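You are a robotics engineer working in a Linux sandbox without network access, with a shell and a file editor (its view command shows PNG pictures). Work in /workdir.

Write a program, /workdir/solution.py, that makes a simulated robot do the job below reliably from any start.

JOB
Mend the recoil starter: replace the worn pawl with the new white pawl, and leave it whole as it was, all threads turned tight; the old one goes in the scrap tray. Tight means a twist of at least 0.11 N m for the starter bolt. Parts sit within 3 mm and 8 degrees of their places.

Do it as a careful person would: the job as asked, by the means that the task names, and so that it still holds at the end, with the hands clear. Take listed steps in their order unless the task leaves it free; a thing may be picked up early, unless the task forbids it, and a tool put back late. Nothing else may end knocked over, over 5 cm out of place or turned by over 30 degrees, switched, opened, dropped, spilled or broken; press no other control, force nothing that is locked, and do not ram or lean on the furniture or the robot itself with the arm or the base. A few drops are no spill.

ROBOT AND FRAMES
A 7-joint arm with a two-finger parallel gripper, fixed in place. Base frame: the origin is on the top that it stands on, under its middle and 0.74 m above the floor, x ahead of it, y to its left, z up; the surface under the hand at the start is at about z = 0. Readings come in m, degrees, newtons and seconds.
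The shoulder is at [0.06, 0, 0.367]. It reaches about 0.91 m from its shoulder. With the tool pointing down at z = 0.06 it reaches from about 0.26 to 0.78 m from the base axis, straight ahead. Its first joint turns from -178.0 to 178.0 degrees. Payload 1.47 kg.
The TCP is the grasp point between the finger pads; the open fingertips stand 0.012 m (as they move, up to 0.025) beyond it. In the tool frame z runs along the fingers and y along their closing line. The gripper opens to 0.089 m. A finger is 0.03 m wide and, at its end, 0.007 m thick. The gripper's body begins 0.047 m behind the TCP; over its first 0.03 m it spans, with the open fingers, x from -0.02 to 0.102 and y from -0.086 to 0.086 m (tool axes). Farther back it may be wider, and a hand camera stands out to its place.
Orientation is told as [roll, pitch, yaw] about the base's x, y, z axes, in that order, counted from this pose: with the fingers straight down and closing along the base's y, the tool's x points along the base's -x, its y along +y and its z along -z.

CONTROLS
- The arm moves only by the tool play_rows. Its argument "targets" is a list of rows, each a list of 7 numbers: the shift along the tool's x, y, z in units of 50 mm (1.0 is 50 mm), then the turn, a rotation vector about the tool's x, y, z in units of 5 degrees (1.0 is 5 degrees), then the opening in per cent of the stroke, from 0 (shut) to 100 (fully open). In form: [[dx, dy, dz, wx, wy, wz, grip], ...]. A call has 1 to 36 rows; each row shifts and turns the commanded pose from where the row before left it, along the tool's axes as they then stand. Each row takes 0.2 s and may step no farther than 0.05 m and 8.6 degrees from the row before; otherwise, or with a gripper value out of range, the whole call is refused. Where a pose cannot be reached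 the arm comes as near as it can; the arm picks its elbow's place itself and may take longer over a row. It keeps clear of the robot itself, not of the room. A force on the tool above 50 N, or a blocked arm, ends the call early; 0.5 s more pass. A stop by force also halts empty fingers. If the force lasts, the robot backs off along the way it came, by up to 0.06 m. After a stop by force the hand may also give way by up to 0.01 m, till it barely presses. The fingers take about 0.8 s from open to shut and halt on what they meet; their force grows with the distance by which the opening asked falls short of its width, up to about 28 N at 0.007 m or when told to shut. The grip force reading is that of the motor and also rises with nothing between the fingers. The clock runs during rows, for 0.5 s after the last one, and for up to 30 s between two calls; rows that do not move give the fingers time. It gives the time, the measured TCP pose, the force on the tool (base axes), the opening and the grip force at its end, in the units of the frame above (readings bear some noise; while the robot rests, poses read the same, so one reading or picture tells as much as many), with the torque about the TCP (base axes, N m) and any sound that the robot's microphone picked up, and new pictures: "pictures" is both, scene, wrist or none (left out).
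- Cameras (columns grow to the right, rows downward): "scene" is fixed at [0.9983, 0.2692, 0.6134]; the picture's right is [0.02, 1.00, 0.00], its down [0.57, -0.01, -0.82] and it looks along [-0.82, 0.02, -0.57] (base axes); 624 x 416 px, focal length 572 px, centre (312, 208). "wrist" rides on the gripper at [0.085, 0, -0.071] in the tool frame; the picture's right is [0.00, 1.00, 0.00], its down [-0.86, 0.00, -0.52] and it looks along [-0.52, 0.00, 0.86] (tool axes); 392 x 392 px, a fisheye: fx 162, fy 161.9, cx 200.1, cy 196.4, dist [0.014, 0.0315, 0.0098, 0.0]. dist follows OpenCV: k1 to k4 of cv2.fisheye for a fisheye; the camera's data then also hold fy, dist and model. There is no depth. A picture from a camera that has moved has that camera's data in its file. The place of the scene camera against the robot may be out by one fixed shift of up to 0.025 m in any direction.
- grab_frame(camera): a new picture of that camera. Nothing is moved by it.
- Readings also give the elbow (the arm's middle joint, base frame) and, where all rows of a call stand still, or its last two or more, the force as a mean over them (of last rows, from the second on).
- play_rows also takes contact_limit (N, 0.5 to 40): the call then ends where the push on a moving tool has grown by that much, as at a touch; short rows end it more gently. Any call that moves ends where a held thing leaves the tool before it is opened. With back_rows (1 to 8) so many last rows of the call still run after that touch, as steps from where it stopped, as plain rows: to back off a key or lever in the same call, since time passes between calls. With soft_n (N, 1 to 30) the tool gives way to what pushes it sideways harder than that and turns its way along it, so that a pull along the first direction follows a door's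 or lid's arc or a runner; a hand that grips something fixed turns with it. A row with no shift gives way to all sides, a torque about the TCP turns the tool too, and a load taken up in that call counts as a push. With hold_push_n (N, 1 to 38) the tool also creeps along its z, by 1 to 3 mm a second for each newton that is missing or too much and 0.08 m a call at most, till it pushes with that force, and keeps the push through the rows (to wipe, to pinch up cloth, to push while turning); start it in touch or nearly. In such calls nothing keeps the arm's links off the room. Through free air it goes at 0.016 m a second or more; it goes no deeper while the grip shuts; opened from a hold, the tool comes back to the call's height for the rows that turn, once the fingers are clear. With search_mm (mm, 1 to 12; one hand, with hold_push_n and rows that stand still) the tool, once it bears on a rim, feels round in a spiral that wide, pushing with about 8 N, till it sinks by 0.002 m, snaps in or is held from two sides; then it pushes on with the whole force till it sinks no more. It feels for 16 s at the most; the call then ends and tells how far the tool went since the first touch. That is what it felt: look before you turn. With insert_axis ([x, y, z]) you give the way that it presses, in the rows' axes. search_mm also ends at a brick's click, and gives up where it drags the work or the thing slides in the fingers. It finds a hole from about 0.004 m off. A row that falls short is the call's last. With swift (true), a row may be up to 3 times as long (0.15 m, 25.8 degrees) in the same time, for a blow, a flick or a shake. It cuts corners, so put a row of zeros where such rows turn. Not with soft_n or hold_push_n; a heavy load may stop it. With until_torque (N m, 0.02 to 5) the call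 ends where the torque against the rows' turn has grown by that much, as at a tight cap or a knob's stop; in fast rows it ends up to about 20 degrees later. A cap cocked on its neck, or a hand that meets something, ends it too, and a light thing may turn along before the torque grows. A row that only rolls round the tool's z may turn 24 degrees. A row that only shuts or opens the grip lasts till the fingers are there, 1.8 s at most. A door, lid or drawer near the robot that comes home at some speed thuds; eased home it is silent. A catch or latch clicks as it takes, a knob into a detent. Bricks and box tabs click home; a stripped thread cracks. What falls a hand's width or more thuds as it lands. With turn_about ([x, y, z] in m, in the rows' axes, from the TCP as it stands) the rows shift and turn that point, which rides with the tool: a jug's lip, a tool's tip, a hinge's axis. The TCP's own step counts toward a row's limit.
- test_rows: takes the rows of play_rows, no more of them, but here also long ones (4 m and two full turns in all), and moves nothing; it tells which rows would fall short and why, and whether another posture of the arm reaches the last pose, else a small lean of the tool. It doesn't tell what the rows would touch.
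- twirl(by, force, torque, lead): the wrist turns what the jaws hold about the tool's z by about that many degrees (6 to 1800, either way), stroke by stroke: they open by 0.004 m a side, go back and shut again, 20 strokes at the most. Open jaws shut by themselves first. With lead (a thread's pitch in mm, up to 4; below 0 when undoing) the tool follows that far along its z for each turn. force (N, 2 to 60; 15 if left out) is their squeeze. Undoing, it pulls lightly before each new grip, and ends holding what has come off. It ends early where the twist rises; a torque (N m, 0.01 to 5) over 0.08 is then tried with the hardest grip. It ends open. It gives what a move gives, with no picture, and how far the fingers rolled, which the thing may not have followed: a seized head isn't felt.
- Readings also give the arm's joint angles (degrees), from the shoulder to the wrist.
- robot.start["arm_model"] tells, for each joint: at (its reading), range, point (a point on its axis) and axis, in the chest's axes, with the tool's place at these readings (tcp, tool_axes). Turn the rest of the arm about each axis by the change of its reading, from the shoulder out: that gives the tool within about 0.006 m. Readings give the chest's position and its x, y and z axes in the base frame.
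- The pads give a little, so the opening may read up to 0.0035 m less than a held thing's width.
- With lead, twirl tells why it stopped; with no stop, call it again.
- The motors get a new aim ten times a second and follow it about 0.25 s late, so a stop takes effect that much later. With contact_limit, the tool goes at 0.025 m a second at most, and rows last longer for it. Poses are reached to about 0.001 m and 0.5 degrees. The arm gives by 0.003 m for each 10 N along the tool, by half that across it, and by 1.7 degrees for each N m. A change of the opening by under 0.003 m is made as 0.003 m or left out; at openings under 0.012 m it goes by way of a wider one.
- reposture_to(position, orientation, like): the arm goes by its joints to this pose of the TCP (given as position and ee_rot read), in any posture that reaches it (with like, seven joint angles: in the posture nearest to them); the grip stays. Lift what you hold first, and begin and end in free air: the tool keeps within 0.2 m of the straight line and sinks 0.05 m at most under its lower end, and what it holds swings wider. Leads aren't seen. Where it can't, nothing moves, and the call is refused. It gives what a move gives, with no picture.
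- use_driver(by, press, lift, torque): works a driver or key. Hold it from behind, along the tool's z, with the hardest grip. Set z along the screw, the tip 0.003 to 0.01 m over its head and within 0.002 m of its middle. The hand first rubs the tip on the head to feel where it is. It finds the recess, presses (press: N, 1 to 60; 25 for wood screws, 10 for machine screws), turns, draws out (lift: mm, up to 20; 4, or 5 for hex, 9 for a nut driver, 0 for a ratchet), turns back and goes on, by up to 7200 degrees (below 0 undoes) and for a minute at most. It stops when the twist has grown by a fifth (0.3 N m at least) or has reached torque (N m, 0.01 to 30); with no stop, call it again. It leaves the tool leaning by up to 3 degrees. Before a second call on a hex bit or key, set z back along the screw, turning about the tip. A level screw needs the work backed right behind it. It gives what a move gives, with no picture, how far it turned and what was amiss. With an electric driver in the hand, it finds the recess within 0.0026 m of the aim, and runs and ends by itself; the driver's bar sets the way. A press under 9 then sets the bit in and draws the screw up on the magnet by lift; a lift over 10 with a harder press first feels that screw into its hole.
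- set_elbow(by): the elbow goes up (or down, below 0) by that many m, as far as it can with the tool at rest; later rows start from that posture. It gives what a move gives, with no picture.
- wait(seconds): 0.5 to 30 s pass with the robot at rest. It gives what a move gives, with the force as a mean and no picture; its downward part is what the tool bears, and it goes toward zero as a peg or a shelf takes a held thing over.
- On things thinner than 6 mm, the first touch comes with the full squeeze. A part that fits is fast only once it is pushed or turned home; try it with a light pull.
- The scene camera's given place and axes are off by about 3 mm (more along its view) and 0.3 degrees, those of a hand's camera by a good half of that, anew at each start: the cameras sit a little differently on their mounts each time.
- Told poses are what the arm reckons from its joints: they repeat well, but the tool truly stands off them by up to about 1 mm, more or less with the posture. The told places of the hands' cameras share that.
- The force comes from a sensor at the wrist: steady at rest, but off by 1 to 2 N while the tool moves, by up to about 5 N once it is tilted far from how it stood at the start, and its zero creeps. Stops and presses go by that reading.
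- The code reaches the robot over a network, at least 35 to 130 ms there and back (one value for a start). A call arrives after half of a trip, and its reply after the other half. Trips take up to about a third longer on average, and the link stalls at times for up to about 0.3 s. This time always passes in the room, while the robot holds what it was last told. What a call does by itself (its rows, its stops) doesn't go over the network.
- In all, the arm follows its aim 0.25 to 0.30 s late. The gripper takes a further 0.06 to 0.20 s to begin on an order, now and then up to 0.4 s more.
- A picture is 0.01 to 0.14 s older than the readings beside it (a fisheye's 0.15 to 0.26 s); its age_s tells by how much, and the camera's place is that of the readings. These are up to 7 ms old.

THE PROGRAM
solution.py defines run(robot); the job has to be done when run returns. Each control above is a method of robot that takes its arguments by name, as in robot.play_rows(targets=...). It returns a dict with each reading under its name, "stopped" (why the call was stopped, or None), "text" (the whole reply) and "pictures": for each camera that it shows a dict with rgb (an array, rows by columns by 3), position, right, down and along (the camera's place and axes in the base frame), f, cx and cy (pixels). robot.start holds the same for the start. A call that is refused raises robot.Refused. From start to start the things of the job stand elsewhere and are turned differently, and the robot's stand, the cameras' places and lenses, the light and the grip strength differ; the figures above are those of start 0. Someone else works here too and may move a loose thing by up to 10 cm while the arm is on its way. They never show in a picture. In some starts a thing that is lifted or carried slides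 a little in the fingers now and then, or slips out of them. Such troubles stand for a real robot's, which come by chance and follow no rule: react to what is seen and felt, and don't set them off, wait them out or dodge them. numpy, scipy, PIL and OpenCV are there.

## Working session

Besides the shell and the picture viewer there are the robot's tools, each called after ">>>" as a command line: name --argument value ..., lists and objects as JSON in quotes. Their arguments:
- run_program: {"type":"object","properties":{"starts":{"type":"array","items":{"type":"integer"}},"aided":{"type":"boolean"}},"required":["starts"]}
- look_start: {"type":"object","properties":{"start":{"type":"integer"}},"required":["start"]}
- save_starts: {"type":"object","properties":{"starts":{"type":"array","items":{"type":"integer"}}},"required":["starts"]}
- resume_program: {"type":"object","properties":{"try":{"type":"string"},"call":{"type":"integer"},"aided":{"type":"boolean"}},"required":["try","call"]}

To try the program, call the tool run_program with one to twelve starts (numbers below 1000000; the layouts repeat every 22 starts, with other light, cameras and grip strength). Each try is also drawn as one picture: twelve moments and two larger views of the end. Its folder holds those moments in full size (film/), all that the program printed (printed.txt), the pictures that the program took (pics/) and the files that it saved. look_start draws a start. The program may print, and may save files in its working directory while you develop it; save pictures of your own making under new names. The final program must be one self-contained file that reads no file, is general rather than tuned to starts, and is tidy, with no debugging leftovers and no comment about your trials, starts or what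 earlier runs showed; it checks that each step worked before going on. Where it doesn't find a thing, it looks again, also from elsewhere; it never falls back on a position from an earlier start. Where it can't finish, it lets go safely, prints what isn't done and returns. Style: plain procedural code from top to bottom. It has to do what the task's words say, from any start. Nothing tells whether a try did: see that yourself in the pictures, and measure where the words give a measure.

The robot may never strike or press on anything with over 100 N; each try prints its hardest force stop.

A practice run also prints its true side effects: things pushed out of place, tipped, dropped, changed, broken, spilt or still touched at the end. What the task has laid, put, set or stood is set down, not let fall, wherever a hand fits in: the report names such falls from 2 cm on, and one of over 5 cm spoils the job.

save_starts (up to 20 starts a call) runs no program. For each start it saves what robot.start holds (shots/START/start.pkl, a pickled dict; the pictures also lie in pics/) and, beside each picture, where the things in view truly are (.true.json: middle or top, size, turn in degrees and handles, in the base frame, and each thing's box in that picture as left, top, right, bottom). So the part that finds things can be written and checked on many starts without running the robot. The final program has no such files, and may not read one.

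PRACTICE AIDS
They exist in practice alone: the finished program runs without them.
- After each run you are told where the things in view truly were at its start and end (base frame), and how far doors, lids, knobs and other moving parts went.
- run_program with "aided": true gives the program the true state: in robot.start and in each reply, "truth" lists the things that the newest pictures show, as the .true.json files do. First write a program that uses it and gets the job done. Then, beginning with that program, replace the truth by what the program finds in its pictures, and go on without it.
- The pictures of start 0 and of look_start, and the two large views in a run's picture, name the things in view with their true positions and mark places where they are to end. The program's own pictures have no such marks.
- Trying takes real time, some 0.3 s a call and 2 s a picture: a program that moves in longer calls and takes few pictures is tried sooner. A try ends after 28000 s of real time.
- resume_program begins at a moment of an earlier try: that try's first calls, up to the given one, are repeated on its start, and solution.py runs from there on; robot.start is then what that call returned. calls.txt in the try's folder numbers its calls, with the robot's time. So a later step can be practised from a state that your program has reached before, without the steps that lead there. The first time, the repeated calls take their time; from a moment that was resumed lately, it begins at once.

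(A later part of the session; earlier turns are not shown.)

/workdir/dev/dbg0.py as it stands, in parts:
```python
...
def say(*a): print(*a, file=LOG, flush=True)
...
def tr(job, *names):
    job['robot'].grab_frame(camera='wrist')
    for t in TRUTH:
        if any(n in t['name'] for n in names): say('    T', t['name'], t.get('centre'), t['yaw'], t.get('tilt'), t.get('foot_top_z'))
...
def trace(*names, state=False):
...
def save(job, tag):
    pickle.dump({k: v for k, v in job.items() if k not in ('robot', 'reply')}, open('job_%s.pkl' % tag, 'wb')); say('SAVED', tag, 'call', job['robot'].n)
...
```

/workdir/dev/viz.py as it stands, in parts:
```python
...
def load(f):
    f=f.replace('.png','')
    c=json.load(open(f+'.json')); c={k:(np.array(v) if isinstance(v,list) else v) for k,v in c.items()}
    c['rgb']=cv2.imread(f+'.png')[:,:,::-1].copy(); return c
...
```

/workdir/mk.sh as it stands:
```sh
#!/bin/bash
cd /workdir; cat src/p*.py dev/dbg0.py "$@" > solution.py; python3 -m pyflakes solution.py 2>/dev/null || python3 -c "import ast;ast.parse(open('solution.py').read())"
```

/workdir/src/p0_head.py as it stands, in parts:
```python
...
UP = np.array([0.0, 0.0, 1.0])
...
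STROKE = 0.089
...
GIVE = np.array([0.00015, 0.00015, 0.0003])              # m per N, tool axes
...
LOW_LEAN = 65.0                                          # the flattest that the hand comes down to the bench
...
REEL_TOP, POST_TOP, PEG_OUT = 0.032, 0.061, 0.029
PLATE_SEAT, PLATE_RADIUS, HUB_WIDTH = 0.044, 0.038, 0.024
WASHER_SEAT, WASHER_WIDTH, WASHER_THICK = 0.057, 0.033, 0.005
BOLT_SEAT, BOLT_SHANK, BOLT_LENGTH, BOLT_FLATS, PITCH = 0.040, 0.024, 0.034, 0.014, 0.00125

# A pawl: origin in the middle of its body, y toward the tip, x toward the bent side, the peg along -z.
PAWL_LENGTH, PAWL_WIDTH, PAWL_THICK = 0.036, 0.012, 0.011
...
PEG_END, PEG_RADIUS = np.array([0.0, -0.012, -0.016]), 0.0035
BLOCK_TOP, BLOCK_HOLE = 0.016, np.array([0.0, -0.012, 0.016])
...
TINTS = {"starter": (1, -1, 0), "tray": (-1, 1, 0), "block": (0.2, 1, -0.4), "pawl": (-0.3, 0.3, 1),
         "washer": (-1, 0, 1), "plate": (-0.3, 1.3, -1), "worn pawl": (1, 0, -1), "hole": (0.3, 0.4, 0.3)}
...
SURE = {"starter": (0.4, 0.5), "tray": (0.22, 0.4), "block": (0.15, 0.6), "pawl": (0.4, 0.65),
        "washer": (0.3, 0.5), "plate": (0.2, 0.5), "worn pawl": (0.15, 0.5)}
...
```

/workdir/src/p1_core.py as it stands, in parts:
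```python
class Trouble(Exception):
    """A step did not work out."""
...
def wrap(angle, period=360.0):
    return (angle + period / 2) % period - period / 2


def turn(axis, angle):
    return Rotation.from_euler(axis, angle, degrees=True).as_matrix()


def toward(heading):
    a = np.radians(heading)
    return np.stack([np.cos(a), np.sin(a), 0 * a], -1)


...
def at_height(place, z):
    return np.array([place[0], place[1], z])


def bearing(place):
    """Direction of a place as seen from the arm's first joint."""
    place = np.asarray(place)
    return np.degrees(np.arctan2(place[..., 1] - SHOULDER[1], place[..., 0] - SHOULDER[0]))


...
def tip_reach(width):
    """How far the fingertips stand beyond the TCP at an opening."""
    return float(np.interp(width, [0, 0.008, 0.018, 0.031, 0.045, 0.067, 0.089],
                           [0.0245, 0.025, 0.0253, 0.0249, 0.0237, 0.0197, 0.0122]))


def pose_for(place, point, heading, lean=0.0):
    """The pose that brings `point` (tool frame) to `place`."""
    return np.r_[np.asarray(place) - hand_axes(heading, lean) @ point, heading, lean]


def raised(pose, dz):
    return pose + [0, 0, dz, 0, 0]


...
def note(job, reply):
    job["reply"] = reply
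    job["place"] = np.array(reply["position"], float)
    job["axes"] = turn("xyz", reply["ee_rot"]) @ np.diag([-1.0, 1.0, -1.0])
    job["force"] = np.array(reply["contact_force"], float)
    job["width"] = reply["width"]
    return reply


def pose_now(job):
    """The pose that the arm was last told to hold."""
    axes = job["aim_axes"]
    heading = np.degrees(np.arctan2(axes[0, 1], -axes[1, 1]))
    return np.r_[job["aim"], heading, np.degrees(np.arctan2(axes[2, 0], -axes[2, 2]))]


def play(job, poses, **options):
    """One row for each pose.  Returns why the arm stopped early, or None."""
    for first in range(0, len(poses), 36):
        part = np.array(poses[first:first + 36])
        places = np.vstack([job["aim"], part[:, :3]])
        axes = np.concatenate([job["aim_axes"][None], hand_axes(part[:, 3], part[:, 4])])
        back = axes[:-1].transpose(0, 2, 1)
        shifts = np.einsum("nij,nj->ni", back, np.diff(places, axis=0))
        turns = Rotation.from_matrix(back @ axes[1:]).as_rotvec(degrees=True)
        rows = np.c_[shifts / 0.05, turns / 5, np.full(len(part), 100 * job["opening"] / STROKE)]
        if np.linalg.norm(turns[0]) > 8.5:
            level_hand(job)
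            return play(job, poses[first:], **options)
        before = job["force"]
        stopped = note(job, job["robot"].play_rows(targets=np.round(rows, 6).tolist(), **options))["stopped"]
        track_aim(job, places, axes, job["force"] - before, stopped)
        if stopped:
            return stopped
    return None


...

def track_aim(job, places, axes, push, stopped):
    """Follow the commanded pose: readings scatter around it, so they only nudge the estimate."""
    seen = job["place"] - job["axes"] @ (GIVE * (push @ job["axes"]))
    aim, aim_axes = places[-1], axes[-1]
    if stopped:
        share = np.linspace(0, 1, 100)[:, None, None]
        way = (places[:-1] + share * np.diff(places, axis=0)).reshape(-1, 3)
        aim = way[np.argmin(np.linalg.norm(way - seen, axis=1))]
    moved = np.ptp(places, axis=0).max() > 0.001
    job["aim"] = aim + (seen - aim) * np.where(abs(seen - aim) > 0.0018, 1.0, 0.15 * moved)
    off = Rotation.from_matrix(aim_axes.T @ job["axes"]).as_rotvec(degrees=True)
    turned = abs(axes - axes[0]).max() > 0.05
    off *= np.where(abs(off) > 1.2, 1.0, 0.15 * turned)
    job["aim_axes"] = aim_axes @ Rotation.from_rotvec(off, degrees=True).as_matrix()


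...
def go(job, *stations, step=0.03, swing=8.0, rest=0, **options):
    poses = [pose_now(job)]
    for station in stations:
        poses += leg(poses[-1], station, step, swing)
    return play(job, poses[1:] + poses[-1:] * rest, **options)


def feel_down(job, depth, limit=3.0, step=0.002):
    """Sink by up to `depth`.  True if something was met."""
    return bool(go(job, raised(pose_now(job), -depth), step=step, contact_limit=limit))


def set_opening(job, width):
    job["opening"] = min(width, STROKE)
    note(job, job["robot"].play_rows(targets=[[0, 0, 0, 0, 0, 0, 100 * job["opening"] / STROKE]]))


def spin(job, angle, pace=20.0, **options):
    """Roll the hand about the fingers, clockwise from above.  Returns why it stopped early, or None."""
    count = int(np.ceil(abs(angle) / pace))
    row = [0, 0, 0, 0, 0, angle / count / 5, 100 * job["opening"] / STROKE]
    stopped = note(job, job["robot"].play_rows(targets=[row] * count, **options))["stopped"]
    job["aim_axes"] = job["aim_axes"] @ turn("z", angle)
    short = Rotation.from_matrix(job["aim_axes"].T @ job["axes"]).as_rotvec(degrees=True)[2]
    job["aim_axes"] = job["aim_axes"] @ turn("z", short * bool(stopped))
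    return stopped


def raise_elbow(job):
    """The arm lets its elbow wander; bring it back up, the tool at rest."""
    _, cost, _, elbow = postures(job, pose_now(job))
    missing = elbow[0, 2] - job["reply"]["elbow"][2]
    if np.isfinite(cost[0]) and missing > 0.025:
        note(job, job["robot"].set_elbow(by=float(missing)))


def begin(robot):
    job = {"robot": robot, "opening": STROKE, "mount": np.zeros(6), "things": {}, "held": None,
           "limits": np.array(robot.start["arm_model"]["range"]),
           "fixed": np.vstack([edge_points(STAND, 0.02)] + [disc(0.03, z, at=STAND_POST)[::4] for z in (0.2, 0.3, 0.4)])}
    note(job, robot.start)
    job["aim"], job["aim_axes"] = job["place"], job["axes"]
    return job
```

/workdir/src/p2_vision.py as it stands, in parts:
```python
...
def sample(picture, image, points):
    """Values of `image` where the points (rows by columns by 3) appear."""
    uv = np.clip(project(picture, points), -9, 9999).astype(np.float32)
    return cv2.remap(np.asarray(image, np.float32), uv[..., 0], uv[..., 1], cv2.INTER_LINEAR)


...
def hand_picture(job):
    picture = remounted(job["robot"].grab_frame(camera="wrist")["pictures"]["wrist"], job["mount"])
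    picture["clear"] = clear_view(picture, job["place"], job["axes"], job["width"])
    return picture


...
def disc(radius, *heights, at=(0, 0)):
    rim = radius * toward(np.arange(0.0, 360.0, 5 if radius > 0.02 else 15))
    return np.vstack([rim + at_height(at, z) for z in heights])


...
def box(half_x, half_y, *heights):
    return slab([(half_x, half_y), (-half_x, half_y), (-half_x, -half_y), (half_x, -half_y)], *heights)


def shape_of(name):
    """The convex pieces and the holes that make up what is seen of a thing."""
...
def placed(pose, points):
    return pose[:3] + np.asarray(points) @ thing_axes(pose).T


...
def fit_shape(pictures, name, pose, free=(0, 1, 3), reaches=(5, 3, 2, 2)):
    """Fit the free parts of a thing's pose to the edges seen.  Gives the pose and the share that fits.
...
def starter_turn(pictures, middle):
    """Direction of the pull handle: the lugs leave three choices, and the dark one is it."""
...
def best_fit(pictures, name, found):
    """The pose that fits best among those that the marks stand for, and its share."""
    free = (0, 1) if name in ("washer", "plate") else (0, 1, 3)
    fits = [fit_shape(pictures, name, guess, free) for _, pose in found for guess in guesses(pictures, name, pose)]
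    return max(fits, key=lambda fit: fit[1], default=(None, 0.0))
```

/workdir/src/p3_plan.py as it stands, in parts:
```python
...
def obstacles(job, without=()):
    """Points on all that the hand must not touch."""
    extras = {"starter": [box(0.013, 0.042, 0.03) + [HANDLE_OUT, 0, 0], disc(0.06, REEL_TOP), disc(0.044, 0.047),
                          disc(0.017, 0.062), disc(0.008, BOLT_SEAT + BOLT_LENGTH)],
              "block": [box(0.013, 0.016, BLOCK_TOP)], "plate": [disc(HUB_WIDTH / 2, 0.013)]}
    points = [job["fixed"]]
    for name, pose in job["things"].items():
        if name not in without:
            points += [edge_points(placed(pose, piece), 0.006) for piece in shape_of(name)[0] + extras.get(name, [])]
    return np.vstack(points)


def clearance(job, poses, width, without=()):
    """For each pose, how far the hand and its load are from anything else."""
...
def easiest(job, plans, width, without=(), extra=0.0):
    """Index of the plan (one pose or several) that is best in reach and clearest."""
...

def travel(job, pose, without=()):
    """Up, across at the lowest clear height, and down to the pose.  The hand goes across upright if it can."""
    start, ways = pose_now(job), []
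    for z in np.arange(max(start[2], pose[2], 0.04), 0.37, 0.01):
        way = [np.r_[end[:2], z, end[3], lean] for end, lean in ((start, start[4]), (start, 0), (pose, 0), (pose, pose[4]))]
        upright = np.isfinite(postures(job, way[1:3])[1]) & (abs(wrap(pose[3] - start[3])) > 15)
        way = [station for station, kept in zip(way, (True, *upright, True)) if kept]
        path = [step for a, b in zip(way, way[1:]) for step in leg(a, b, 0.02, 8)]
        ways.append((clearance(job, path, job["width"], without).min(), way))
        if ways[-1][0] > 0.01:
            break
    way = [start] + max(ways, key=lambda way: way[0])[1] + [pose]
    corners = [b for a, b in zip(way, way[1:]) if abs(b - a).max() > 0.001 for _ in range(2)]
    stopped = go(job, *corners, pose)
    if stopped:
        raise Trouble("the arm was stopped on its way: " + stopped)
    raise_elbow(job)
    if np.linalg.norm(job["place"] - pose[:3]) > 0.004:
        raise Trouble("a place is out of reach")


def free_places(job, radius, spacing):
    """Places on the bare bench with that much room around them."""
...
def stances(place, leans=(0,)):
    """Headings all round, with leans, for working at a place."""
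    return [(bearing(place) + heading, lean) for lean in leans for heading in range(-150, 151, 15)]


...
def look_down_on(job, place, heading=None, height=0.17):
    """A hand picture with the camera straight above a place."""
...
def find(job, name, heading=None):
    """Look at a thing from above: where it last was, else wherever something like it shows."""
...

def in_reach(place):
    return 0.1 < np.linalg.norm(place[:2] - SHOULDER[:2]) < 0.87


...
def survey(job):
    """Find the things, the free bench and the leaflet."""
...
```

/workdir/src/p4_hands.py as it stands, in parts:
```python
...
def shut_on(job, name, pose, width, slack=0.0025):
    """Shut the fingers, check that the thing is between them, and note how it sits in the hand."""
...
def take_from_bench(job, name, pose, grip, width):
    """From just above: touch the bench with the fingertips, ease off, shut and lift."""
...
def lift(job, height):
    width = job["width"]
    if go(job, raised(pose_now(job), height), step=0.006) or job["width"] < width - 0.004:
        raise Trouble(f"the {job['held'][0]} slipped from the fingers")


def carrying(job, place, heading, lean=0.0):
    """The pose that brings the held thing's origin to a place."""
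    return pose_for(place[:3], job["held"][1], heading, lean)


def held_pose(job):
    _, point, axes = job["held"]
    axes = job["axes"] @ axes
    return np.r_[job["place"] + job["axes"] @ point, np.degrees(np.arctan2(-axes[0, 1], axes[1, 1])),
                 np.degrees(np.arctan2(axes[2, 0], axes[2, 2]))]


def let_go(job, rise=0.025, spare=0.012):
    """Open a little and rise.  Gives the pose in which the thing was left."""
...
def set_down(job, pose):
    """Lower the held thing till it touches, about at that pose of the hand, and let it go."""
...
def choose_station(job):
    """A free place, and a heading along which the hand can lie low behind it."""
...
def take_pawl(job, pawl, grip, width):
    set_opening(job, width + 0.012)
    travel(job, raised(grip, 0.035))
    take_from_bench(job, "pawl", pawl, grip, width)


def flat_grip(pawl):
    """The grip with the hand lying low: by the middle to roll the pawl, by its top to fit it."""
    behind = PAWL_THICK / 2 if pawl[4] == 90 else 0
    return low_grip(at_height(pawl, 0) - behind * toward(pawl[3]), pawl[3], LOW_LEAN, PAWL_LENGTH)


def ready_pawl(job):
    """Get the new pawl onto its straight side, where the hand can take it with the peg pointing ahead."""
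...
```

```bash
cd /workdir && python3 - <<'E'
s=open('src/p0_head.py').read()
s=s.replace('''PLATE_SEAT, PLATE_RADIUS, HUB_WIDTH = 0.044, 0.038, 0.024
WASHER_SEAT, WASHER_WIDTH, WASHER_THICK = 0.057, 0.033, 0.005
BOLT_SEAT, BOLT_SHANK, BOLT_LENGTH, BOLT_FLATS, PITCH = 0.040, 0.024, 0.034, 0.014, 0.00125
''','''PLATE_RADIUS, HUB_WIDTH, WASHER_WIDTH, WASHER_THICK = 0.038, 0.024, 0.033, 0.005
BOLT_SHANK, BOLT_LENGTH, BOLT_FLATS, PITCH = 0.024, 0.034, 0.014, 0.00125
SWING, TWIST = 240.0, 0.2                                # one stroke of the wrist; N m to tighten to
# For the parts on the post: the height of their foot, their width in the fingers, the fingertips' height above the foot.
SEATS = {"bolt": 0.040, "washer": 0.057, "plate": 0.044}
GRIPS = {"bolt": (BOLT_FLATS, 0.026), "washer": (WASHER_WIDTH, 0.0), "plate": (HUB_WIDTH, 0.0048)}
''')
open('src/p0_head.py','w').write(s)
s=open('src/p3_plan.py').read()
s=s.replace('disc(0.008, BOLT_SEAT + BOLT_LENGTH)]','disc(0.008, SEATS["bolt"] + BOLT_LENGTH)]')
s=s.replace('''"block": [box(0.013, 0.016, BLOCK_TOP)], "plate"''','''"block": [box(0.013, 0.016, BLOCK_TOP)], "plate"''')
s=s.replace('def travel(job, pose, without=()):','def travel(job, pose):').replace('clearance(job, path, job["width"], without)','clearance(job, path, job["width"])')
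s=s.replace('''def in_reach(place):''','''def hover(job, name, pose_by):
    """Go to a pose that hangs on where a thing is, and look again from there.  Gives its pose and the picture."""
    for _ in range(4):
        old = job["things"][name]
        travel(job, pose_by(old))
        picture = hand_picture(job)
        guess = np.r_[old[:3], starter_turn([picture], old), 0] if name == "starter" else old
        pose, share = fit_shape([picture], name, guess, FREE[name] + (2,) * (name == "starter"))
        seen = share > SURE[name][1]
        pose = pose if seen else find(job, name)
        pose[3] = old[3] + wrap(pose[3] - old[3], ALIKE[name])
        job["things"][name] = pose
        if seen and np.linalg.norm(pose[:2] - old[:2]) < 0.004:
            return pose, picture
    raise Trouble(f"the {name} is not where it seems to be")


def in_reach(place):''')
open('src/p3_plan.py','w').write(s)
s=open('src/p0_head.py').read()
s=s.replace('''LYING =''','''# Which parts of a thing's pose can be seen, and the turn after which it looks alike.
FREE = {name: (0, 1) if name in ("washer", "plate") else (0, 1, 3) for name in SURE}
ALIKE = {"starter": 120, "tray": 180, "block": 360, "washer": 0.01, "plate": 0.01}
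LYING =''')
open('src/p0_head.py','w').write(s)
s=open('src/p2_vision.py').read()
s=s.replace('''    free = (0, 1) if name in ("washer", "plate") else (0, 1, 3)
    fits = [fit_shape(pictures, name, guess, free) for''','''    fits = [fit_shape(pictures, name, guess, FREE[name]) for''')
open('src/p2_vision.py','w').write(s)
s=open('src/p1_core.py').read()
a=s.index('def spin('); b=s.index('def raise_elbow')
s=s[:a]+'''def spin(job, angle, sink=0.0, pace=20.0, **options):
    """Roll the upright hand about the fingers, clockwise from above.  Returns why it stopped early, or None."""
    count = int(np.ceil(abs(angle) / pace))
    row = [0, 0, sink / count / 0.05, 0, 0, angle / count / 5, 100 * job["opening"] / STROKE]
    stopped = note(job, job["robot"].play_rows(targets=[row] * count, **options))["stopped"]
    made = Rotation.from_matrix(job["aim_axes"].T @ job["axes"]).as_rotvec(degrees=True)[2]
    made = angle / 2 + wrap(made - angle / 2) if stopped else angle
    job["aim"], job["aim_axes"] = job["aim"] - UP * sink * made / angle, job["aim_axes"] @ turn("z", made)
    return stopped


'''+s[b:]
open('src/p1_core.py','w').write(s)
E
cat > src/p5_job.py <<'E'


# ---------------------------------------------------------------- the parts and their places

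def pawl_seat(starter, side):
    """The pose of the pawl on one side of the reel (0 or 180 degrees from the handle)."""
    reel = starter + [0, 0, 0, side, 0]
    return np.r_[placed(reel, [PEG_OUT, -PEG_END[1], REEL_TOP + PAWL_THICK / 2]), reel[3:]]


def top_grip(name, pose, heading):
    """The pose of the upright hand that holds the bolt, the washer or the plate."""
    width, tips = GRIPS[name]
    return np.r_[pose[:3] + (tips + tip_reach(width)) * UP, heading, 0]


def easy_heading(job, name, pose, without):
    poses = [top_grip(name, pose, heading) for heading, _ in stances(pose[:3])]
    return poses[easiest(job, poses, GRIPS[name][0] + 0.014, without)][3]


def flats_heading(bolt, facing):
    """The heading nearest to `facing` at which the fingers meet two flats of the bolt."""
    return facing + wrap(bolt[3] + 30 - facing, 60)


def come_down(job, name, grip):
    """Bring the open fingers down on both sides of a thing."""
    go(job, raised(grip, 0.012), step=0.01)
    if go(job, grip, step=0.003, contact_limit=4):
        raise Trouble(f"the fingers do not come down beside the {name}")


def fit_in(job, mouth, depth):
    """Lower the held thing into its place, which it just meets at the pose `mouth`; peck round about if it stands on the rim."""
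    rings = ((0.0, 360), (0.0009, 60), (0.0, 360), (0.0018, 36), (0.0027, 30))
    for offset in [radius * toward(angle) for radius, gap in rings for angle in range(0, 360, gap)]:
        above = raised(mouth, 0.004) + np.r_[offset, 0, 0]
        go(job, np.r_[job["aim"][:2], max(job["aim"][2], above[2]), above[3:]], above, step=0.005, rest=1)
        feel_down(job, depth + 0.007, step=0.0015)
        if job["place"][2] < mouth[2] - 0.6 * depth:
            return
    raise Trouble(f"the {job['held'][0]} does not go into its place")


def park(job):
    """Set the held thing down on free bench near the starter."""
    name, starter = job["held"][0], job["things"]["starter"]
    radius = abs(shape_of(name)[0][0][:, :2]).max()
    places = [place for place in free_places(job, radius + 0.02, 0.016)
              if np.linalg.norm(place - job["station"][0]) > radius + 0.07]
    poses = [carrying(job, place, bearing(place)) for place in places]
    if not poses:
        raise Trouble(f"there is no room for the {name}")
    set_down(job, poses[easiest(job, poses, job["width"] + 0.03, extra=5 * np.linalg.norm(places - starter[:3], axis=1))])


# ---------------------------------------------------------------- the steps

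def unscrew_bolt(job):
    """Turn the bolt out, stroke by stroke, till a light pull meets no resistance."""
    def grip_by(starter):
        bolt = raised(starter, SEATS["bolt"] + job["strokes"] * lead)
        return top_grip("bolt", bolt, flats_heading(bolt, bearing(bolt[:3]) - SWING / 2))

    lead = PITCH * SWING / 360
    set_opening(job, 0.03)
    starter, _ = hover(job, "starter", lambda starter: raised(grip_by(starter), 0.03))
    come_down(job, "bolt", grip_by(starter))
    while job["strokes"] < 18:
        set_opening(job, 0)
        if abs(job["width"] - BOLT_FLATS) > 0.003 or spin(job, -SWING):
            raise Trouble("the bolt does not turn")
        job["strokes"] += 1
        if job["strokes"] > 8:
            pose = pose_now(job)
            go(job, raised(pose, 0.002), rest=2)
            if job["force"][2] > -1.5:
                go(job, raised(pose, 0.004), rest=2)
            if job["force"][2] > -1.5:
                shut_on(job, "bolt", np.r_[starter[:2], job["place"][2] - top_grip("bolt", 0 * pose, 0)[2], pose[3] + 30, 0], BOLT_FLATS)
                lift(job, 0.02)
                return
            go(job, pose)
        set_opening(job, 0.028)
        spin(job, SWING, -lead, pace=24)
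    raise Trouble("the bolt does not come free")


def stand_bolt(job):
    """Stand the held bolt in the hole of the block."""
    def mouth_by(block):
        return carrying(job, placed(block, BLOCK_HOLE), heading)

    heading = easy_heading(job, "bolt", np.r_[placed(job["things"]["block"], BLOCK_HOLE * [1, 1, 0.3]), 0, 0], ("block",))
    block, _ = hover(job, "block", lambda block: raised(mouth_by(block), 0.03))
    fit_in(job, mouth_by(block), 0.011)
    job["things"]["bolt"] = let_go(job)


def take_off(job, name):
    """Lift the washer or the plate off the post and lay it on the bench."""
    def grip_by(starter):
        return top_grip(name, raised(starter, SEATS[name]), bearing(starter[:3]))

    set_opening(job, GRIPS[name][0] + 0.014)
    starter, _ = hover(job, "starter", lambda starter: raised(grip_by(starter), 0.035))
    come_down(job, name, grip_by(starter))
    shut_on(job, name, raised(starter, SEATS[name]), GRIPS[name][0])
    lift(job, POST_TOP - SEATS[name] + 0.006)
    park(job)


def worn_side(job):
    """On which side of the reel the brown pawl sits."""
    starter = job["things"]["starter"]
    picture = look_down_on(job, starter, height=0.18)
    spots = np.array([placed(pawl_seat(starter, side), [(0, y, PAWL_THICK / 2) for y in (-0.012, -0.006, 0, 0.006)])
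                      for side in (0, 180)])
    brown = np.median(np.log(sample(picture, picture["rgb"], spots) + 8) @ TINTS["worn pawl"], 1)
    if abs(brown[0] - brown[1]) < 0.25:
        raise Trouble("the worn pawl cannot be told from the good one")
    return 180 * int(np.argmax(brown))


def scrap_pawl(job):
    """Draw the worn pawl out by its ends and set it down in the tray."""
    def grip_by(starter):
        seat = pawl_seat(starter, job["side"])
        return pose_for(placed(seat, [0.004, 0, -0.0035]), [0, 0, tip_reach(PAWL_LENGTH)],
                        bearing(seat[:3]) + wrap(seat[3] - bearing(seat[:3]), 180))

    job["side"] = worn_side(job)
    set_opening(job, PAWL_LENGTH + 0.012)
    starter, _ = hover(job, "starter", lambda starter: raised(grip_by(starter), 0.045))
    come_down(job, "worn pawl", grip_by(starter))
    shut_on(job, "worn pawl", pawl_seat(starter, job["side"]), PAWL_LENGTH - 0.002, slack=0.004)
    lift(job, 0.02)
    tray = find(job, "tray")
    turned = held_pose(job)
    poses = [carrying(job, at_height(tray, 0.02), *stance) for stance in stances(tray[:3], (0, 15, -15, 30, -30, 45))]
    set_down(job, poses[easiest(job, poses, PAWL_LENGTH + 0.014, extra=abs(np.array(poses)[:, 4]) / 30)])


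def fit_pawl(job):
    """Take the new pawl by its top and put its peg into the empty hole of the reel."""
    def mouth_by(starter):
        seat = pawl_seat(starter, job["side"])
        return carrying(job, raised(seat, -PEG_END[2] - PAWL_THICK / 2), seat[3], LOW_LEAN - 90)

    pawl = ready_pawl(job)
    take_pawl(job, pawl, flat_grip(pawl), PAWL_LENGTH)
    starter, _ = hover(job, "starter", lambda starter: raised(mouth_by(starter), 0.035))
    fit_in(job, mouth_by(starter), 0.007)
    let_go(job, 0.04, 0.008)


def put_back(job, name):
    """Take the plate or the washer from the bench and lay it over the post, turned as it was."""
    def mouth_by(starter):
        return carrying(job, raised(starter, POST_TOP), starter[3] + turned)

    width = GRIPS[name][0]
    set_opening(job, width + 0.014)
    pose, _ = hover(job, name, lambda pose: raised(top_grip(name, pose, bearing(pose[:3])), 0.05))
    grip = top_grip(name, pose, bearing(pose[:3]))
    if name == "washer":
        take_from_bench(job, name, pose, grip, width)
    else:
        come_down(job, name, grip)
        shut_on(job, name, pose, width)
        lift(job, 0.015)
    turned = grip[3] - pose[3]
    starter, _ = hover(job, "starter", lambda starter: raised(mouth_by(starter), 0.02))
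    fit_in(job, mouth_by(starter), POST_TOP - SEATS[name])
    let_go(job, 0.04)


def insert_bolt(job):
    """Take the bolt from the block and stand it in the post."""
    def grip_by(block):
        bolt = np.r_[placed(block, BLOCK_HOLE) - 0.011 * UP, job["things"]["bolt"][3:]]
        return top_grip("bolt", bolt, flats_heading(bolt, heading))

    def mouth_by(starter):
        return carrying(job, raised(starter, POST_TOP), bearing(starter[:3]) + SWING / 2)

    heading = easy_heading(job, "bolt", job["things"]["bolt"], ("block", "bolt"))
    set_opening(job, 0.03)
    block, _ = hover(job, "block", lambda block: raised(grip_by(block), 0.04))
    grip = grip_by(block)
    come_down(job, "bolt", grip)
    shut_on(job, "bolt", np.r_[placed(block, BLOCK_HOLE) - 0.011 * UP, grip[3] + 30, 0], BOLT_FLATS)
    lift(job, 0.018)
    starter, _ = hover(job, "starter", lambda starter: raised(mouth_by(starter), 0.015))
    fit_in(job, mouth_by(starter), 0.013)
E
cat > dev/e13.py <<'E'
trace('hover','worn_side','come_down','park')
def run(robot):
    job = begin(robot); job['strokes'] = 0
    survey(job); say(job['things'], job['mount'])
    job['station'] = choose_station(job)
    ready_pawl(job); save(job, 'ready')
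    unscrew_bolt(job); tr(job, 'bolt', 'recoil'); stand_bolt(job); tr(job, 'bolt', 'block'); save(job, 'bolt')
    take_off(job, 'washer'); tr(job, 'washer'); take_off(job, 'plate'); tr(job, 'plate'); save(job, 'open')
    scrap_pawl(job); tr(job, 'worn'); save(job, 'scrap')
    fit_pawl(job); tr(job, 'white', 'recoil'); save(job, 'fit')
    look_down_on(job, job['things']['starter'], height=0.18)
    put_back(job, 'plate'); tr(job, 'plate', 'white'); put_back(job, 'washer'); tr(job, 'washer'); save(job, 'closed')
    insert_bolt(job); tr(job, 'bolt'); save(job, 'inserted')
E
./mk.sh dev/e13.py
```

```text
(no output)
```

>>> run_program --starts '[0]' --aided true

```text
start 0: the program crashed; ended at 247 s after 130 calls; force stops 0; side effects: none; picture: runs/016_start0/film.png
truly, at the start (base frame, m): recoil starter middle [0.244, 0.237, 0.031], turned 45.0 degrees; white pawl middle [0.332, 0.476, 0.011], turned 60.0 degrees; guide plate middle [0.238, 0.231, 0.051], turned 45.0 degrees; brake washer middle [0.238, 0.231, 0.059], turned 45.0 degrees; starter bolt middle [0.238, 0.231, 0.057], turned 45.0 degrees; worn pawl middle [0.25, 0.26, 0.032], turned 45.0 degrees; scrap top [0.435, 0.513, 0.004], turned 36.0 degrees; pawl block middle [0.492, 0.382, 0.008], turned 36.0 degrees; scrap tray middle [0.435, 0.513, 0.015], turned 36.0 degrees; starter leaflet middle [0.118, 0.499, 0.133], turned 38.0 degrees
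truly, at the end (base frame, m): recoil starter middle [0.243, 0.238, 0.031], turned 47.0 degrees; white pawl middle [0.412, 0.305, 0.006], turned -126.0 degrees; guide plate middle [0.237, 0.232, 0.051], turned 52.0 degrees; brake washer middle [0.339, 0.364, 0.003], turned 47.0 degrees; starter bolt middle [0.499, 0.372, 0.022], turned 130.0 degrees; worn pawl middle [0.249, 0.261, 0.032], turned 47.0 degrees; scrap top [0.435, 0.513, 0.004], turned 36.0 degrees; starter leaflet middle [0.118, 0.499, 0.133], turned 38.0 degrees; pawl block middle [0.492, 0.382, 0.008], turned 36.0 degrees; scrap tray middle [0.435, 0.513, 0.015], turned 36.0 degrees
Traceback (most recent call last):
  File "solution.py", line 1266, in run
    take_off(job, 'washer'); tr(job, 'washer'); take_off(job, 'plate'); tr(job, 'plate'); save(job, 'open')
                                                ~~~~~~~~^^^^^^^^^^^^^^
  File "solution.py", line 1125, in take_off
    lift(job, POST_TOP - SEATS[name] + 0.006)
    ~~~~^^^^^^^^^^^^^^^^^^^^^^^^^^^^^^^^^^^^^
  File "solution.py", line 915, in lift
    raise Trouble(f"the {job['held'][0]} slipped from the fingers")
<run_path>.Trouble: the plate slipped from the fingers
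```

```bash
cd /workdir && sed -n '/SAVED ready/,$p' runs/016_start0/log.txt | grep -v set_opening | cut -c1-175; grep set_opening runs/016_start0/log.txt | sed 's/.* w //' | cut -c1-6 | tr '\n' ' '
```

```text
SAVED ready call 54
#55 hover starter .
    #56 play 116.7 [0.2378, 0.2317, 0.1214] [-44.6  -0. ] err [-0.2  0.7  0.2] F [0.3, 0.3, 0.0] M 0.0 w 0.0296 q [59, -5, -7, 165, -2, 20, 98] 
   = hover ([  0.2382   0.2309  -0.     405.5808   0.    ], .)
#57 come_down bolt [  0.2382   0.2309   0.0912 -44.4192   0.    ]
    #58 play 117.8 [0.2381, 0.2309, 0.1034] [-44.4   0. ] err [-0.1  0.   0.2] F [0.2, 0.0, -0.2] M 0.01 w 0.0296 q [59, 0, -6, 165, 0, 16, 97] 
    #59 play[4] 119.5 [0.2377, 0.2317, 0.0912] [-44.4   0. ] err [-0.4  0.7  0. ] F [0.1, 0.2, -0.1] M 0.01 w 0.0296 q [59, 3, -6, 165, 2, 12, 96] 
    #61 spin 123.7 [0.2381, 0.2319, 0.0919] [-164.4    0. ] err [-0.   0.9  0.7] F [-0.6, 1.2, 3.2] M 0.01 w 0.0141 q [33, 3, 18, 165, -5, 12, -140] 
    #63 spin[24] 127.5 [0.2377, 0.2316, 0.0926] [-44.4  -0. ] err [-0.4  0.6  0.6] F [0.0, 0.1, 0.0] M 0.01 w 0.0281 q [51, 3, 2, 165, 0, 12, 97] 
    #65 spin 131.9 [0.2375, 0.2312, 0.0933] [-164.4    0. ] err [-0.6  0.2  1.3] F [-1.2, -0.9, 5.0] M 0.01 w 0.0141 q [28, 3, 24, 165, -5, 13, -140] 
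    #67 spin[24] 136.1 [0.2379, 0.2311, 0.0928] [-44.4  -0. ] err [-0.2  0.1 -0. ] F [0.2, -0.1, -0.2] M 0.0 w 0.0281 q [44, 3, 8, 165, -2, 12, 98] 
    #69 spin 140.3 [0.2376, 0.2313, 0.0936] [-164.4    0. ] err [-0.5  0.3  0.8] F [0.2, -0.2, 0.0] M 0.0 w 0.0141 q [24, 3, 27, 165, -6, 13, -138] 
    #71 spin[24] 143.9 [0.2382, 0.2314, 0.0943] [-44.4  -0. ] err [0.1 0.4 0.6] F [0.2, 0.1, -0.1] M 0.02 w 0.0281 q [40, 2, 12, 165, -2, 13, 99] 
    #73 spin 148.2 [0.2379, 0.2315, 0.0951] [-164.4    0. ] err [-0.2  0.5  1.4] F [-1.5, -1.3, 5.5] M -0.01 w 0.0141 q [21, 2, 30, 165, -5, 13, -140] 
    #75 spin[24] 152.4 [0.238, 0.2312, 0.095] [-44.4  -0. ] err [-0.1  0.2  0.5] F [0.1, 0.3, 0.0] M 0.0 w 0.0281 q [36, 2, 16, 165, -2, 13, 99] 
    #77 spin 156.8 [0.2378, 0.2312, 0.0956] [-164.4    0. ] err [-0.3  0.2  1.1] F [0.4, 0.4, 0.3] M -0.01 w 0.0141 q [20, 2, 31, 165, -5, 13, -139] 
    #79 spin[24] 160.6 [0.2375, 0.2308, 0.096] [-44.4  -0. ] err [-0.6 -0.2  0.7] F [0.3, 0.4, -0.2] M 0.01 w 0.0281 q [34, 2, 18, 165, -2, 13, 98] 
    #81 spin 164.8 [0.2371, 0.231, 0.0967] [-164.4    0. ] err [-1.   0.   1.4] F [-1.3, -1.3, 5.4] M -0.01 w 0.0141 q [20, 2, 31, 165, -4, 13, -140] 
    #83 spin[24] 168.8 [0.2376, 0.2309, 0.0967] [-44.4  -0. ] err [-0.5 -0.1  0.5] F [0.2, 0.2, 0.0] M 0.01 w 0.0281 q [32, 2, 20, 165, -2, 14, 99] 
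    #85 spin 173.2 [0.2377, 0.2311, 0.0974] [-164.4    0. ] err [-0.4  0.1  1.2] F [-0.5, 0.3, 0.4] M 0.0 w 0.0141 q [20, 2, 32, 165, -3, 14, -141] 
    #87 spin[24] 177.2 [0.2382, 0.2309, 0.0978] [-44.4  -0. ] err [ 0.1 -0.1  0.8] F [-0.1, 0.1, 0.1] M 0.01 w 0.0281 q [30, 1, 22, 165, -2, 14, 98] 
    #89 spin 181.7 [0.2374, 0.231, 0.0988] [-164.4    0. ] err [-0.7  0.   1.8] F [-4.0, -1.7, 6.6] M -0.01 w 0.0141 q [21, 1, 31, 165, -2, 14, -142] 
    #91 spin[24] 185.9 [0.2377, 0.2311, 0.099] [-44.4  -0. ] err [-0.4  0.1  1.2] F [0.2, 0.0, 0.1] M 0.01 w 0.0281 q [29, 1, 23, 165, -2, 14, 98] 
    #93 spin 190.5 [0.2379, 0.2311, 0.0997] [-164.4    0. ] err [-0.2  0.1  1.9] F [-0.7, -1.3, 3.7] M -0.01 w 0.0141 q [22, 1, 30, 165, -1, 14, -142] 
    #94 play 191.7 [0.2377, 0.2308, 0.0998] [-164.4    0. ] err [-0.3 -0.1 -2.2] F [0.3, 0.1, -3.7] M 0.02 w 0.0141 q [22, 1, 30, 165, -1, 14, -143] 
    #95 play 192.5 [0.2379, 0.2313, 0.0997] [-164.4    0. ] err [-0.3  0.2  4.8] F [-3.2, -4.4, 12.2] M 0.02 w 0.0141 q [22, 1, 30, 165, -1, 14, -142] 
    #97 spin[24] 196.5 [0.2383, 0.2309, 0.0981] [-44.4  -0. ] err [ 0.1 -0.2  2.3] F [-0.1, 0.1, 0.3] M 0.01 w 0.0281 q [32, 1, 20, 165, -2, 14, 98] 
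    #99 spin 200.8 [0.2374, 0.2314, 0.098] [-164.4    0. ] err [-0.8  0.3  2.2] F [-0.6, -0.3, 0.4] M 0.01 w 0.0141 q [22, 1, 30, 165, -3, 14, -141] 
    #100 play 202.0 [0.238, 0.2311, 0.0996] [-164.4    0. ] err [-0.2 -0.  -0.3] F [-1.8, -0.5, -0.5] M 0.0 w 0.0141 q [22, 1, 30, 165, -2, 15, -142] 
    #101 play 203.2 [0.2382, 0.2312, 0.0997] [-164.4    0. ] err [ 0.   0.1 -0.1] F [-1.6, -0.5, -0.4] M 0.0 w 0.0141 q [22, 1, 30, 165, -2, 15, -142] 
#101 shut_on bolt [   0.2382    0.2309    0.0485 -134.4192    0.    ] 0.0140
    #103 play 205.4 [0.2374, 0.231, 0.1196] [-164.4    0. ] err [-0.6 -0.1 -0.1] F [0.1, -0.1, -0.1] M 0.02 w 0.0141 q [24, -5, 31, 165, 8, 20, -149] 
    T recoil starter [0.244, 0.237, 0.031] 47.0 0 [0.0, 0.061]
    T starter bolt [0.238, 0.231, 0.086] -75.0 0 [0.069, 0.103]
#104 hover block .
    #105 play 211.5 [0.4995, 0.3717, 0.097] [40.3 -0. ] err [ 0.4 -0.9 -0.2] F [0.0, 0.0, -0.2] M 0.01 w 0.0141 q [35, 39, 6, 102, -6, 39, 4] 
   = hover ([ 0.492   0.3819  0.     35.8554  0.    ], .)
#106 fit_in [ 0.4991  0.3723  0.0672 40.3324  0.    ] 0.0110
    #107 play 213.8 [0.4997, 0.3721, 0.0712] [40.3  0. ] err [ 0.5 -0.2  0. ] F [0.1, 0.3, 0.0] M 0.02 w 0.0141 q [35, 42, 6, 102, -6, 37, 4] 
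    #108 play[3.0] 217.2 [0.4997, 0.3723, 0.0555] [40.3  0. ] err [0.4 0.  0.1] F [0.2, 0.3, 0.5] M 0.02 w 0.0141 q [35, 44, 6, 101, -6, 35, 4] stopped in row 13: the force on
#108 let_go
    #110 play 219.6 [0.4995, 0.3718, 0.0808] [40.3  0. ] err [ 0.2 -0.4  0.4] F [-0.1, 0.2, 0.3] M 0.01 w 0.0258 q [35, 41, 6, 102, -6, 37, 4] 
   = let_go [ 0.4995  0.3722  0.0043 70.4804 -0.2593]
    T starter bolt [0.499, 0.372, 0.022] 130.0 0 [0.005, 0.039]
    T pawl block [0.492, 0.382, 0.008] 36.0 0 [0.0, 0.016]
SAVED bolt call 111
#112 hover starter .
    #113 play 224.6 [0.2376, 0.2317, 0.1169] [52.3  0. ] err [-0.5  0.7  0.2] F [0.1, 0.3, -0.2] M 0.01 w 0.0467 q [37, -4, 16, 165, 4, 18, -3] 
   = hover ([  0.2382   0.2311   0.0002 406.6396   0.    ], .)
#114 come_down washer [ 0.2382  0.2311  0.0819 52.3604  0.    ]
    #115 play 225.9 [0.2376, 0.2317, 0.0941] [52.4  0. ] err [-0.6  0.5  0.2] F [-0.1, -0.1, 0.1] M 0.01 w 0.0467 q [36, 2, 16, 165, -2, 12, 2] 
    #116 play[4] 227.6 [0.2379, 0.2311, 0.0821] [52.4  0. ] err [-0.3 -0.   0.2] F [0.1, 0.2, 0.0] M 0.01 w 0.0467 q [37, 6, 13, 165, -7, 10, 5] 
#116 shut_on washer [  0.2382   0.2311   0.0572 406.6396   0.    ] 0.0330
    #118 play 229.8 [0.2374, 0.2322, 0.0916] [52.4  0. ] err [-0.7  1.  -0.3] F [0.1, 0.2, 0.0] M 0.0 w 0.0334 q [36, 3, 16, 165, -3, 12, 2] 
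#118 park
#118 set_down [ 0.338   0.3639  0.025  52.6297  0.    ]
    #119 play 233.2 [0.3387, 0.3645, 0.0346] [52.6 -0. ] err [ 0.6  0.5 -0.4] F [0.1, 0.0, -0.1] M 0.01 w 0.0334 q [42, 34, 9, 129, -16, 19, 12] 
    #120 play[3.0] 235.2 [0.3388, 0.364, 0.0253] [52.6 -0. ] err [ 0.6 -0.   0.2] F [-0.1, 0.2, 0.4] M 0.02 w 0.0334 q [42, 35, 8, 128, -16, 18, 12] stopped in row 7: the forc
#120 let_go
    #122 play 237.6 [0.338, 0.3636, 0.0499] [52.6 -0. ] err [-0.2 -0.4 -0.2] F [0.0, 0.0, 0.1] M 0.01 w 0.0452 q [41, 31, 10, 130, -15, 21, 12] 
   = let_go [ 0.3389  0.364   0.0003 46.6399 -0.1793]
    T brake washer [0.339, 0.364, 0.003] 47.0 0 [0.0, 0.005]
#124 hover starter .
    #125 play 241.5 [0.238, 0.2321, 0.1092] [52.4  0. ] err [-0.2  0.8  0.1] F [-0.1, 0.2, 0.0] M 0.02 w 0.0384 q [34, -2, 19, 165, 2, 17, -1] 
   = hover ([  0.2383   0.232    0.     406.5554   0.    ], .)
#126 come_down plate [ 0.2383  0.232   0.0739 52.4636  0.    ]
    #127 play 242.8 [0.2374, 0.2331, 0.0859] [52.5 -0. ] err [-0.7  0.9 -0. ] F [0.3, 0.2, -0.2] M 0.01 w 0.0384 q [34, 5, 17, 164, -8, 11, 6] 
    #128 play[4] 244.4 [0.2376, 0.233, 0.0742] [52.5 -0. ] err [-0.6  0.8  0.2] F [0.1, 0.3, 0.2] M 0.01 w 0.0384 q [36, 9, 13, 164, -14, 8, 11] 
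#128 shut_on plate [  0.2383   0.232    0.044  406.5554   0.    ] 0.0240
    #130 play 247.0 [0.2378, 0.2324, 0.0971] [52.5 -0. ] err [-0.3  0.2  0.1] F [0.0, 0.4, -0.1] M 0.0 w 0.0 q [32, 2, 20, 165, -3, 14, 2] stopped in row 4: the held thing lef
0.0243 0.0125 0.0239 0.0479 0.0361 0.0475 0.0296 0.0141 0.0281 0.0141 0.0281 0.0141 0.0281 0.0141 0.0281 0.0141 0.0281 0.0141 0.0281 0.0141 0.0281 0.0141 0.0281 0.0141 0.0281 0.0141 0.0141 0.0258 0.0467 0.0334 0.0452 0.0384 0.0239 
```

```bash
cd /workdir && sed -n '108,113p' runs/016_start0/calls.txt | cut -c1-120; python3 - <<'E'
s=open('src/p1_core.py').read()
s=s.replace('''        before = job["force"]
''','').replace('track_aim(job, places, axes, job["force"] - before, stopped)','track_aim(job, places, axes, stopped)')
s=s.replace('def track_aim(job, places, axes, push, stopped):','def track_aim(job, places, axes, stopped):').replace('(GIVE * (push @ job["axes"]))','(GIVE * (job["force"] @ job["axes"]))')
s=s.replace('''job["force"] = np.array(reply["contact_force"], float)''','''job["force"] = reply["contact_force"] - job["no force"]''')
s=s.replace('''"things": {}, "held": None,''','''"things": {}, "held": None, "no force": np.zeros(3),''')
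open('src/p1_core.py','w').write(s)
s=open('src/p3_plan.py').read()
s=s.replace('''    raise_elbow(job)
    if np.linalg.norm(job["place"] - pose[:3]) > 0.004:''','''    raise_elbow(job)
    job["no force"] = job["no force"] + job["force"]
    if np.linalg.norm(job["place"] - pose[:3]) > 0.004:''').replace("stopped = go(job, *corners, pose)","stopped = go(job, *corners, pose, rest=1)")
open('src/p3_plan.py','w').write(s)
s=open('dev/dbg0.py').read()
s+='''def resume(robot, path, call):
    job = begin(robot); now = dict(job)
    job.update(pickle.load(open('/workdir/' + path, 'rb')))
    job['robot'].n = call; job['reply'] = now['reply']
    return job
def retry(job, step, *a):
    for _ in range(3):
        try: return step(job, *a)
        except Trouble as t:
            say('TROUBLE', t); job['held'] = None; tr(job, ''); go(job, raised(pose_now(job), 0.03))
    raise Trouble('gave up')
'''
open('dev/dbg0.py','w').write(s)
E
mkdir -p keep/j; cp runs/016_start0/job_bolt.pkl keep/j/016_bolt.pkl
cat > dev/e13.py <<'E'
trace('hover','worn_side','come_down','park')
def run(robot):
    job = resume(robot, 'keep/j/016_bolt.pkl', 110)
    retry(job, take_off, 'washer'); tr(job, 'washer'); retry(job, take_off, 'plate'); save(job, 'open'); tr(job, 'plate')
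    retry(job, scrap_pawl); save(job, 'scrap'); tr(job, 'worn')
    fit_pawl(job); save(job, 'fit'); tr(job, 'white', 'recoil')
    look_down_on(job, job['things']['starter'], height=0.18)
    put_back(job, 'plate'); tr(job, 'plate', 'white'); put_back(job, 'washer'); save(job, 'closed'); tr(job, 'washer')
    insert_bolt(job); save(job, 'inserted'); tr(job, 'bolt')
E
./mk.sh dev/e13.py
```

```text
108 217.2 s play_rows
109 218.4 s play_rows
110 219.6 s play_rows
111 219.7 s grab_frame
112 220.7 s play_rows
113 224.6 s play_rows
```

>>> resume_program --try "016_start0" --call 110 --aided true

```text
start 0: the program crashed; ended at 314 s after 61 calls; force stops 0; side effects: none; picture: runs/017_start0/film.png
truly, at the start (base frame, m): recoil starter middle [0.244, 0.237, 0.031], turned 45.0 degrees; white pawl middle [0.332, 0.476, 0.011], turned 60.0 degrees; guide plate middle [0.238, 0.231, 0.051], turned 45.0 degrees; brake washer middle [0.238, 0.231, 0.059], turned 45.0 degrees; starter bolt middle [0.238, 0.231, 0.057], turned 45.0 degrees; worn pawl middle [0.25, 0.26, 0.032], turned 45.0 degrees; scrap top [0.435, 0.513, 0.004], turned 36.0 degrees; pawl block middle [0.492, 0.382, 0.008], turned 36.0 degrees; scrap tray middle [0.435, 0.513, 0.015], turned 36.0 degrees; starter leaflet middle [0.118, 0.499, 0.133], turned 38.0 degrees
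truly, at the end (base frame, m): recoil starter middle [0.243, 0.238, 0.031], turned 47.0 degrees; white pawl middle [0.227, 0.202, 0.032], turned -133.0 degrees; white pawl middle [0.406, 0.236, 0.011], turned 51.0 degrees; guide plate middle [0.546, 0.301, 0.007], turned 31.0 degrees; brake washer middle [0.338, 0.365, 0.003], turned 47.0 degrees; starter bolt middle [0.499, 0.372, 0.022], turned 130.0 degrees; worn pawl middle [0.436, 0.504, 0.01], turned 168.0 degrees; scrap top [0.435, 0.513, 0.004], turned 36.0 degrees; pawl block middle [0.492, 0.382, 0.008], turned 36.0 degrees; scrap tray middle [0.435, 0.513, 0.015], turned 36.0 degrees; starter leaflet middle [0.118, 0.499, 0.133], turned 38.0 degrees
Traceback (most recent call last):
  File "solution.py", line 1275, in run
    fit_pawl(job); save(job, 'fit'); tr(job, 'white', 'recoil')
    ~~~~~~~~^^^^^
  File "solution.py", line 1168, in fit_pawl
    starter, _ = hover(job, "starter", lambda starter: raised(mouth_by(starter), 0.035))
                 ~~~~~^^^^^^^^^^^^^^^^^^^^^^^^^^^^^^^^^^^^^^^^^^^^^^^^^^^^^^^^^^^^^^^^^^
  File "solution.py", line 1244, in g
    r = fn(*a, **k)
  File "solution.py", line 791, in hover
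    travel(job, pose_by(old))
    ~~~~~~^^^^^^^^^^^^^^^^^^^
  File "solution.py", line 713, in travel
    raise Trouble("the arm was stopped on its way: " + stopped)
<run_path>.Trouble: the arm was stopped on its way: stopped in row 5: the held thing left the tool; the commanded pose is now the measured one
```

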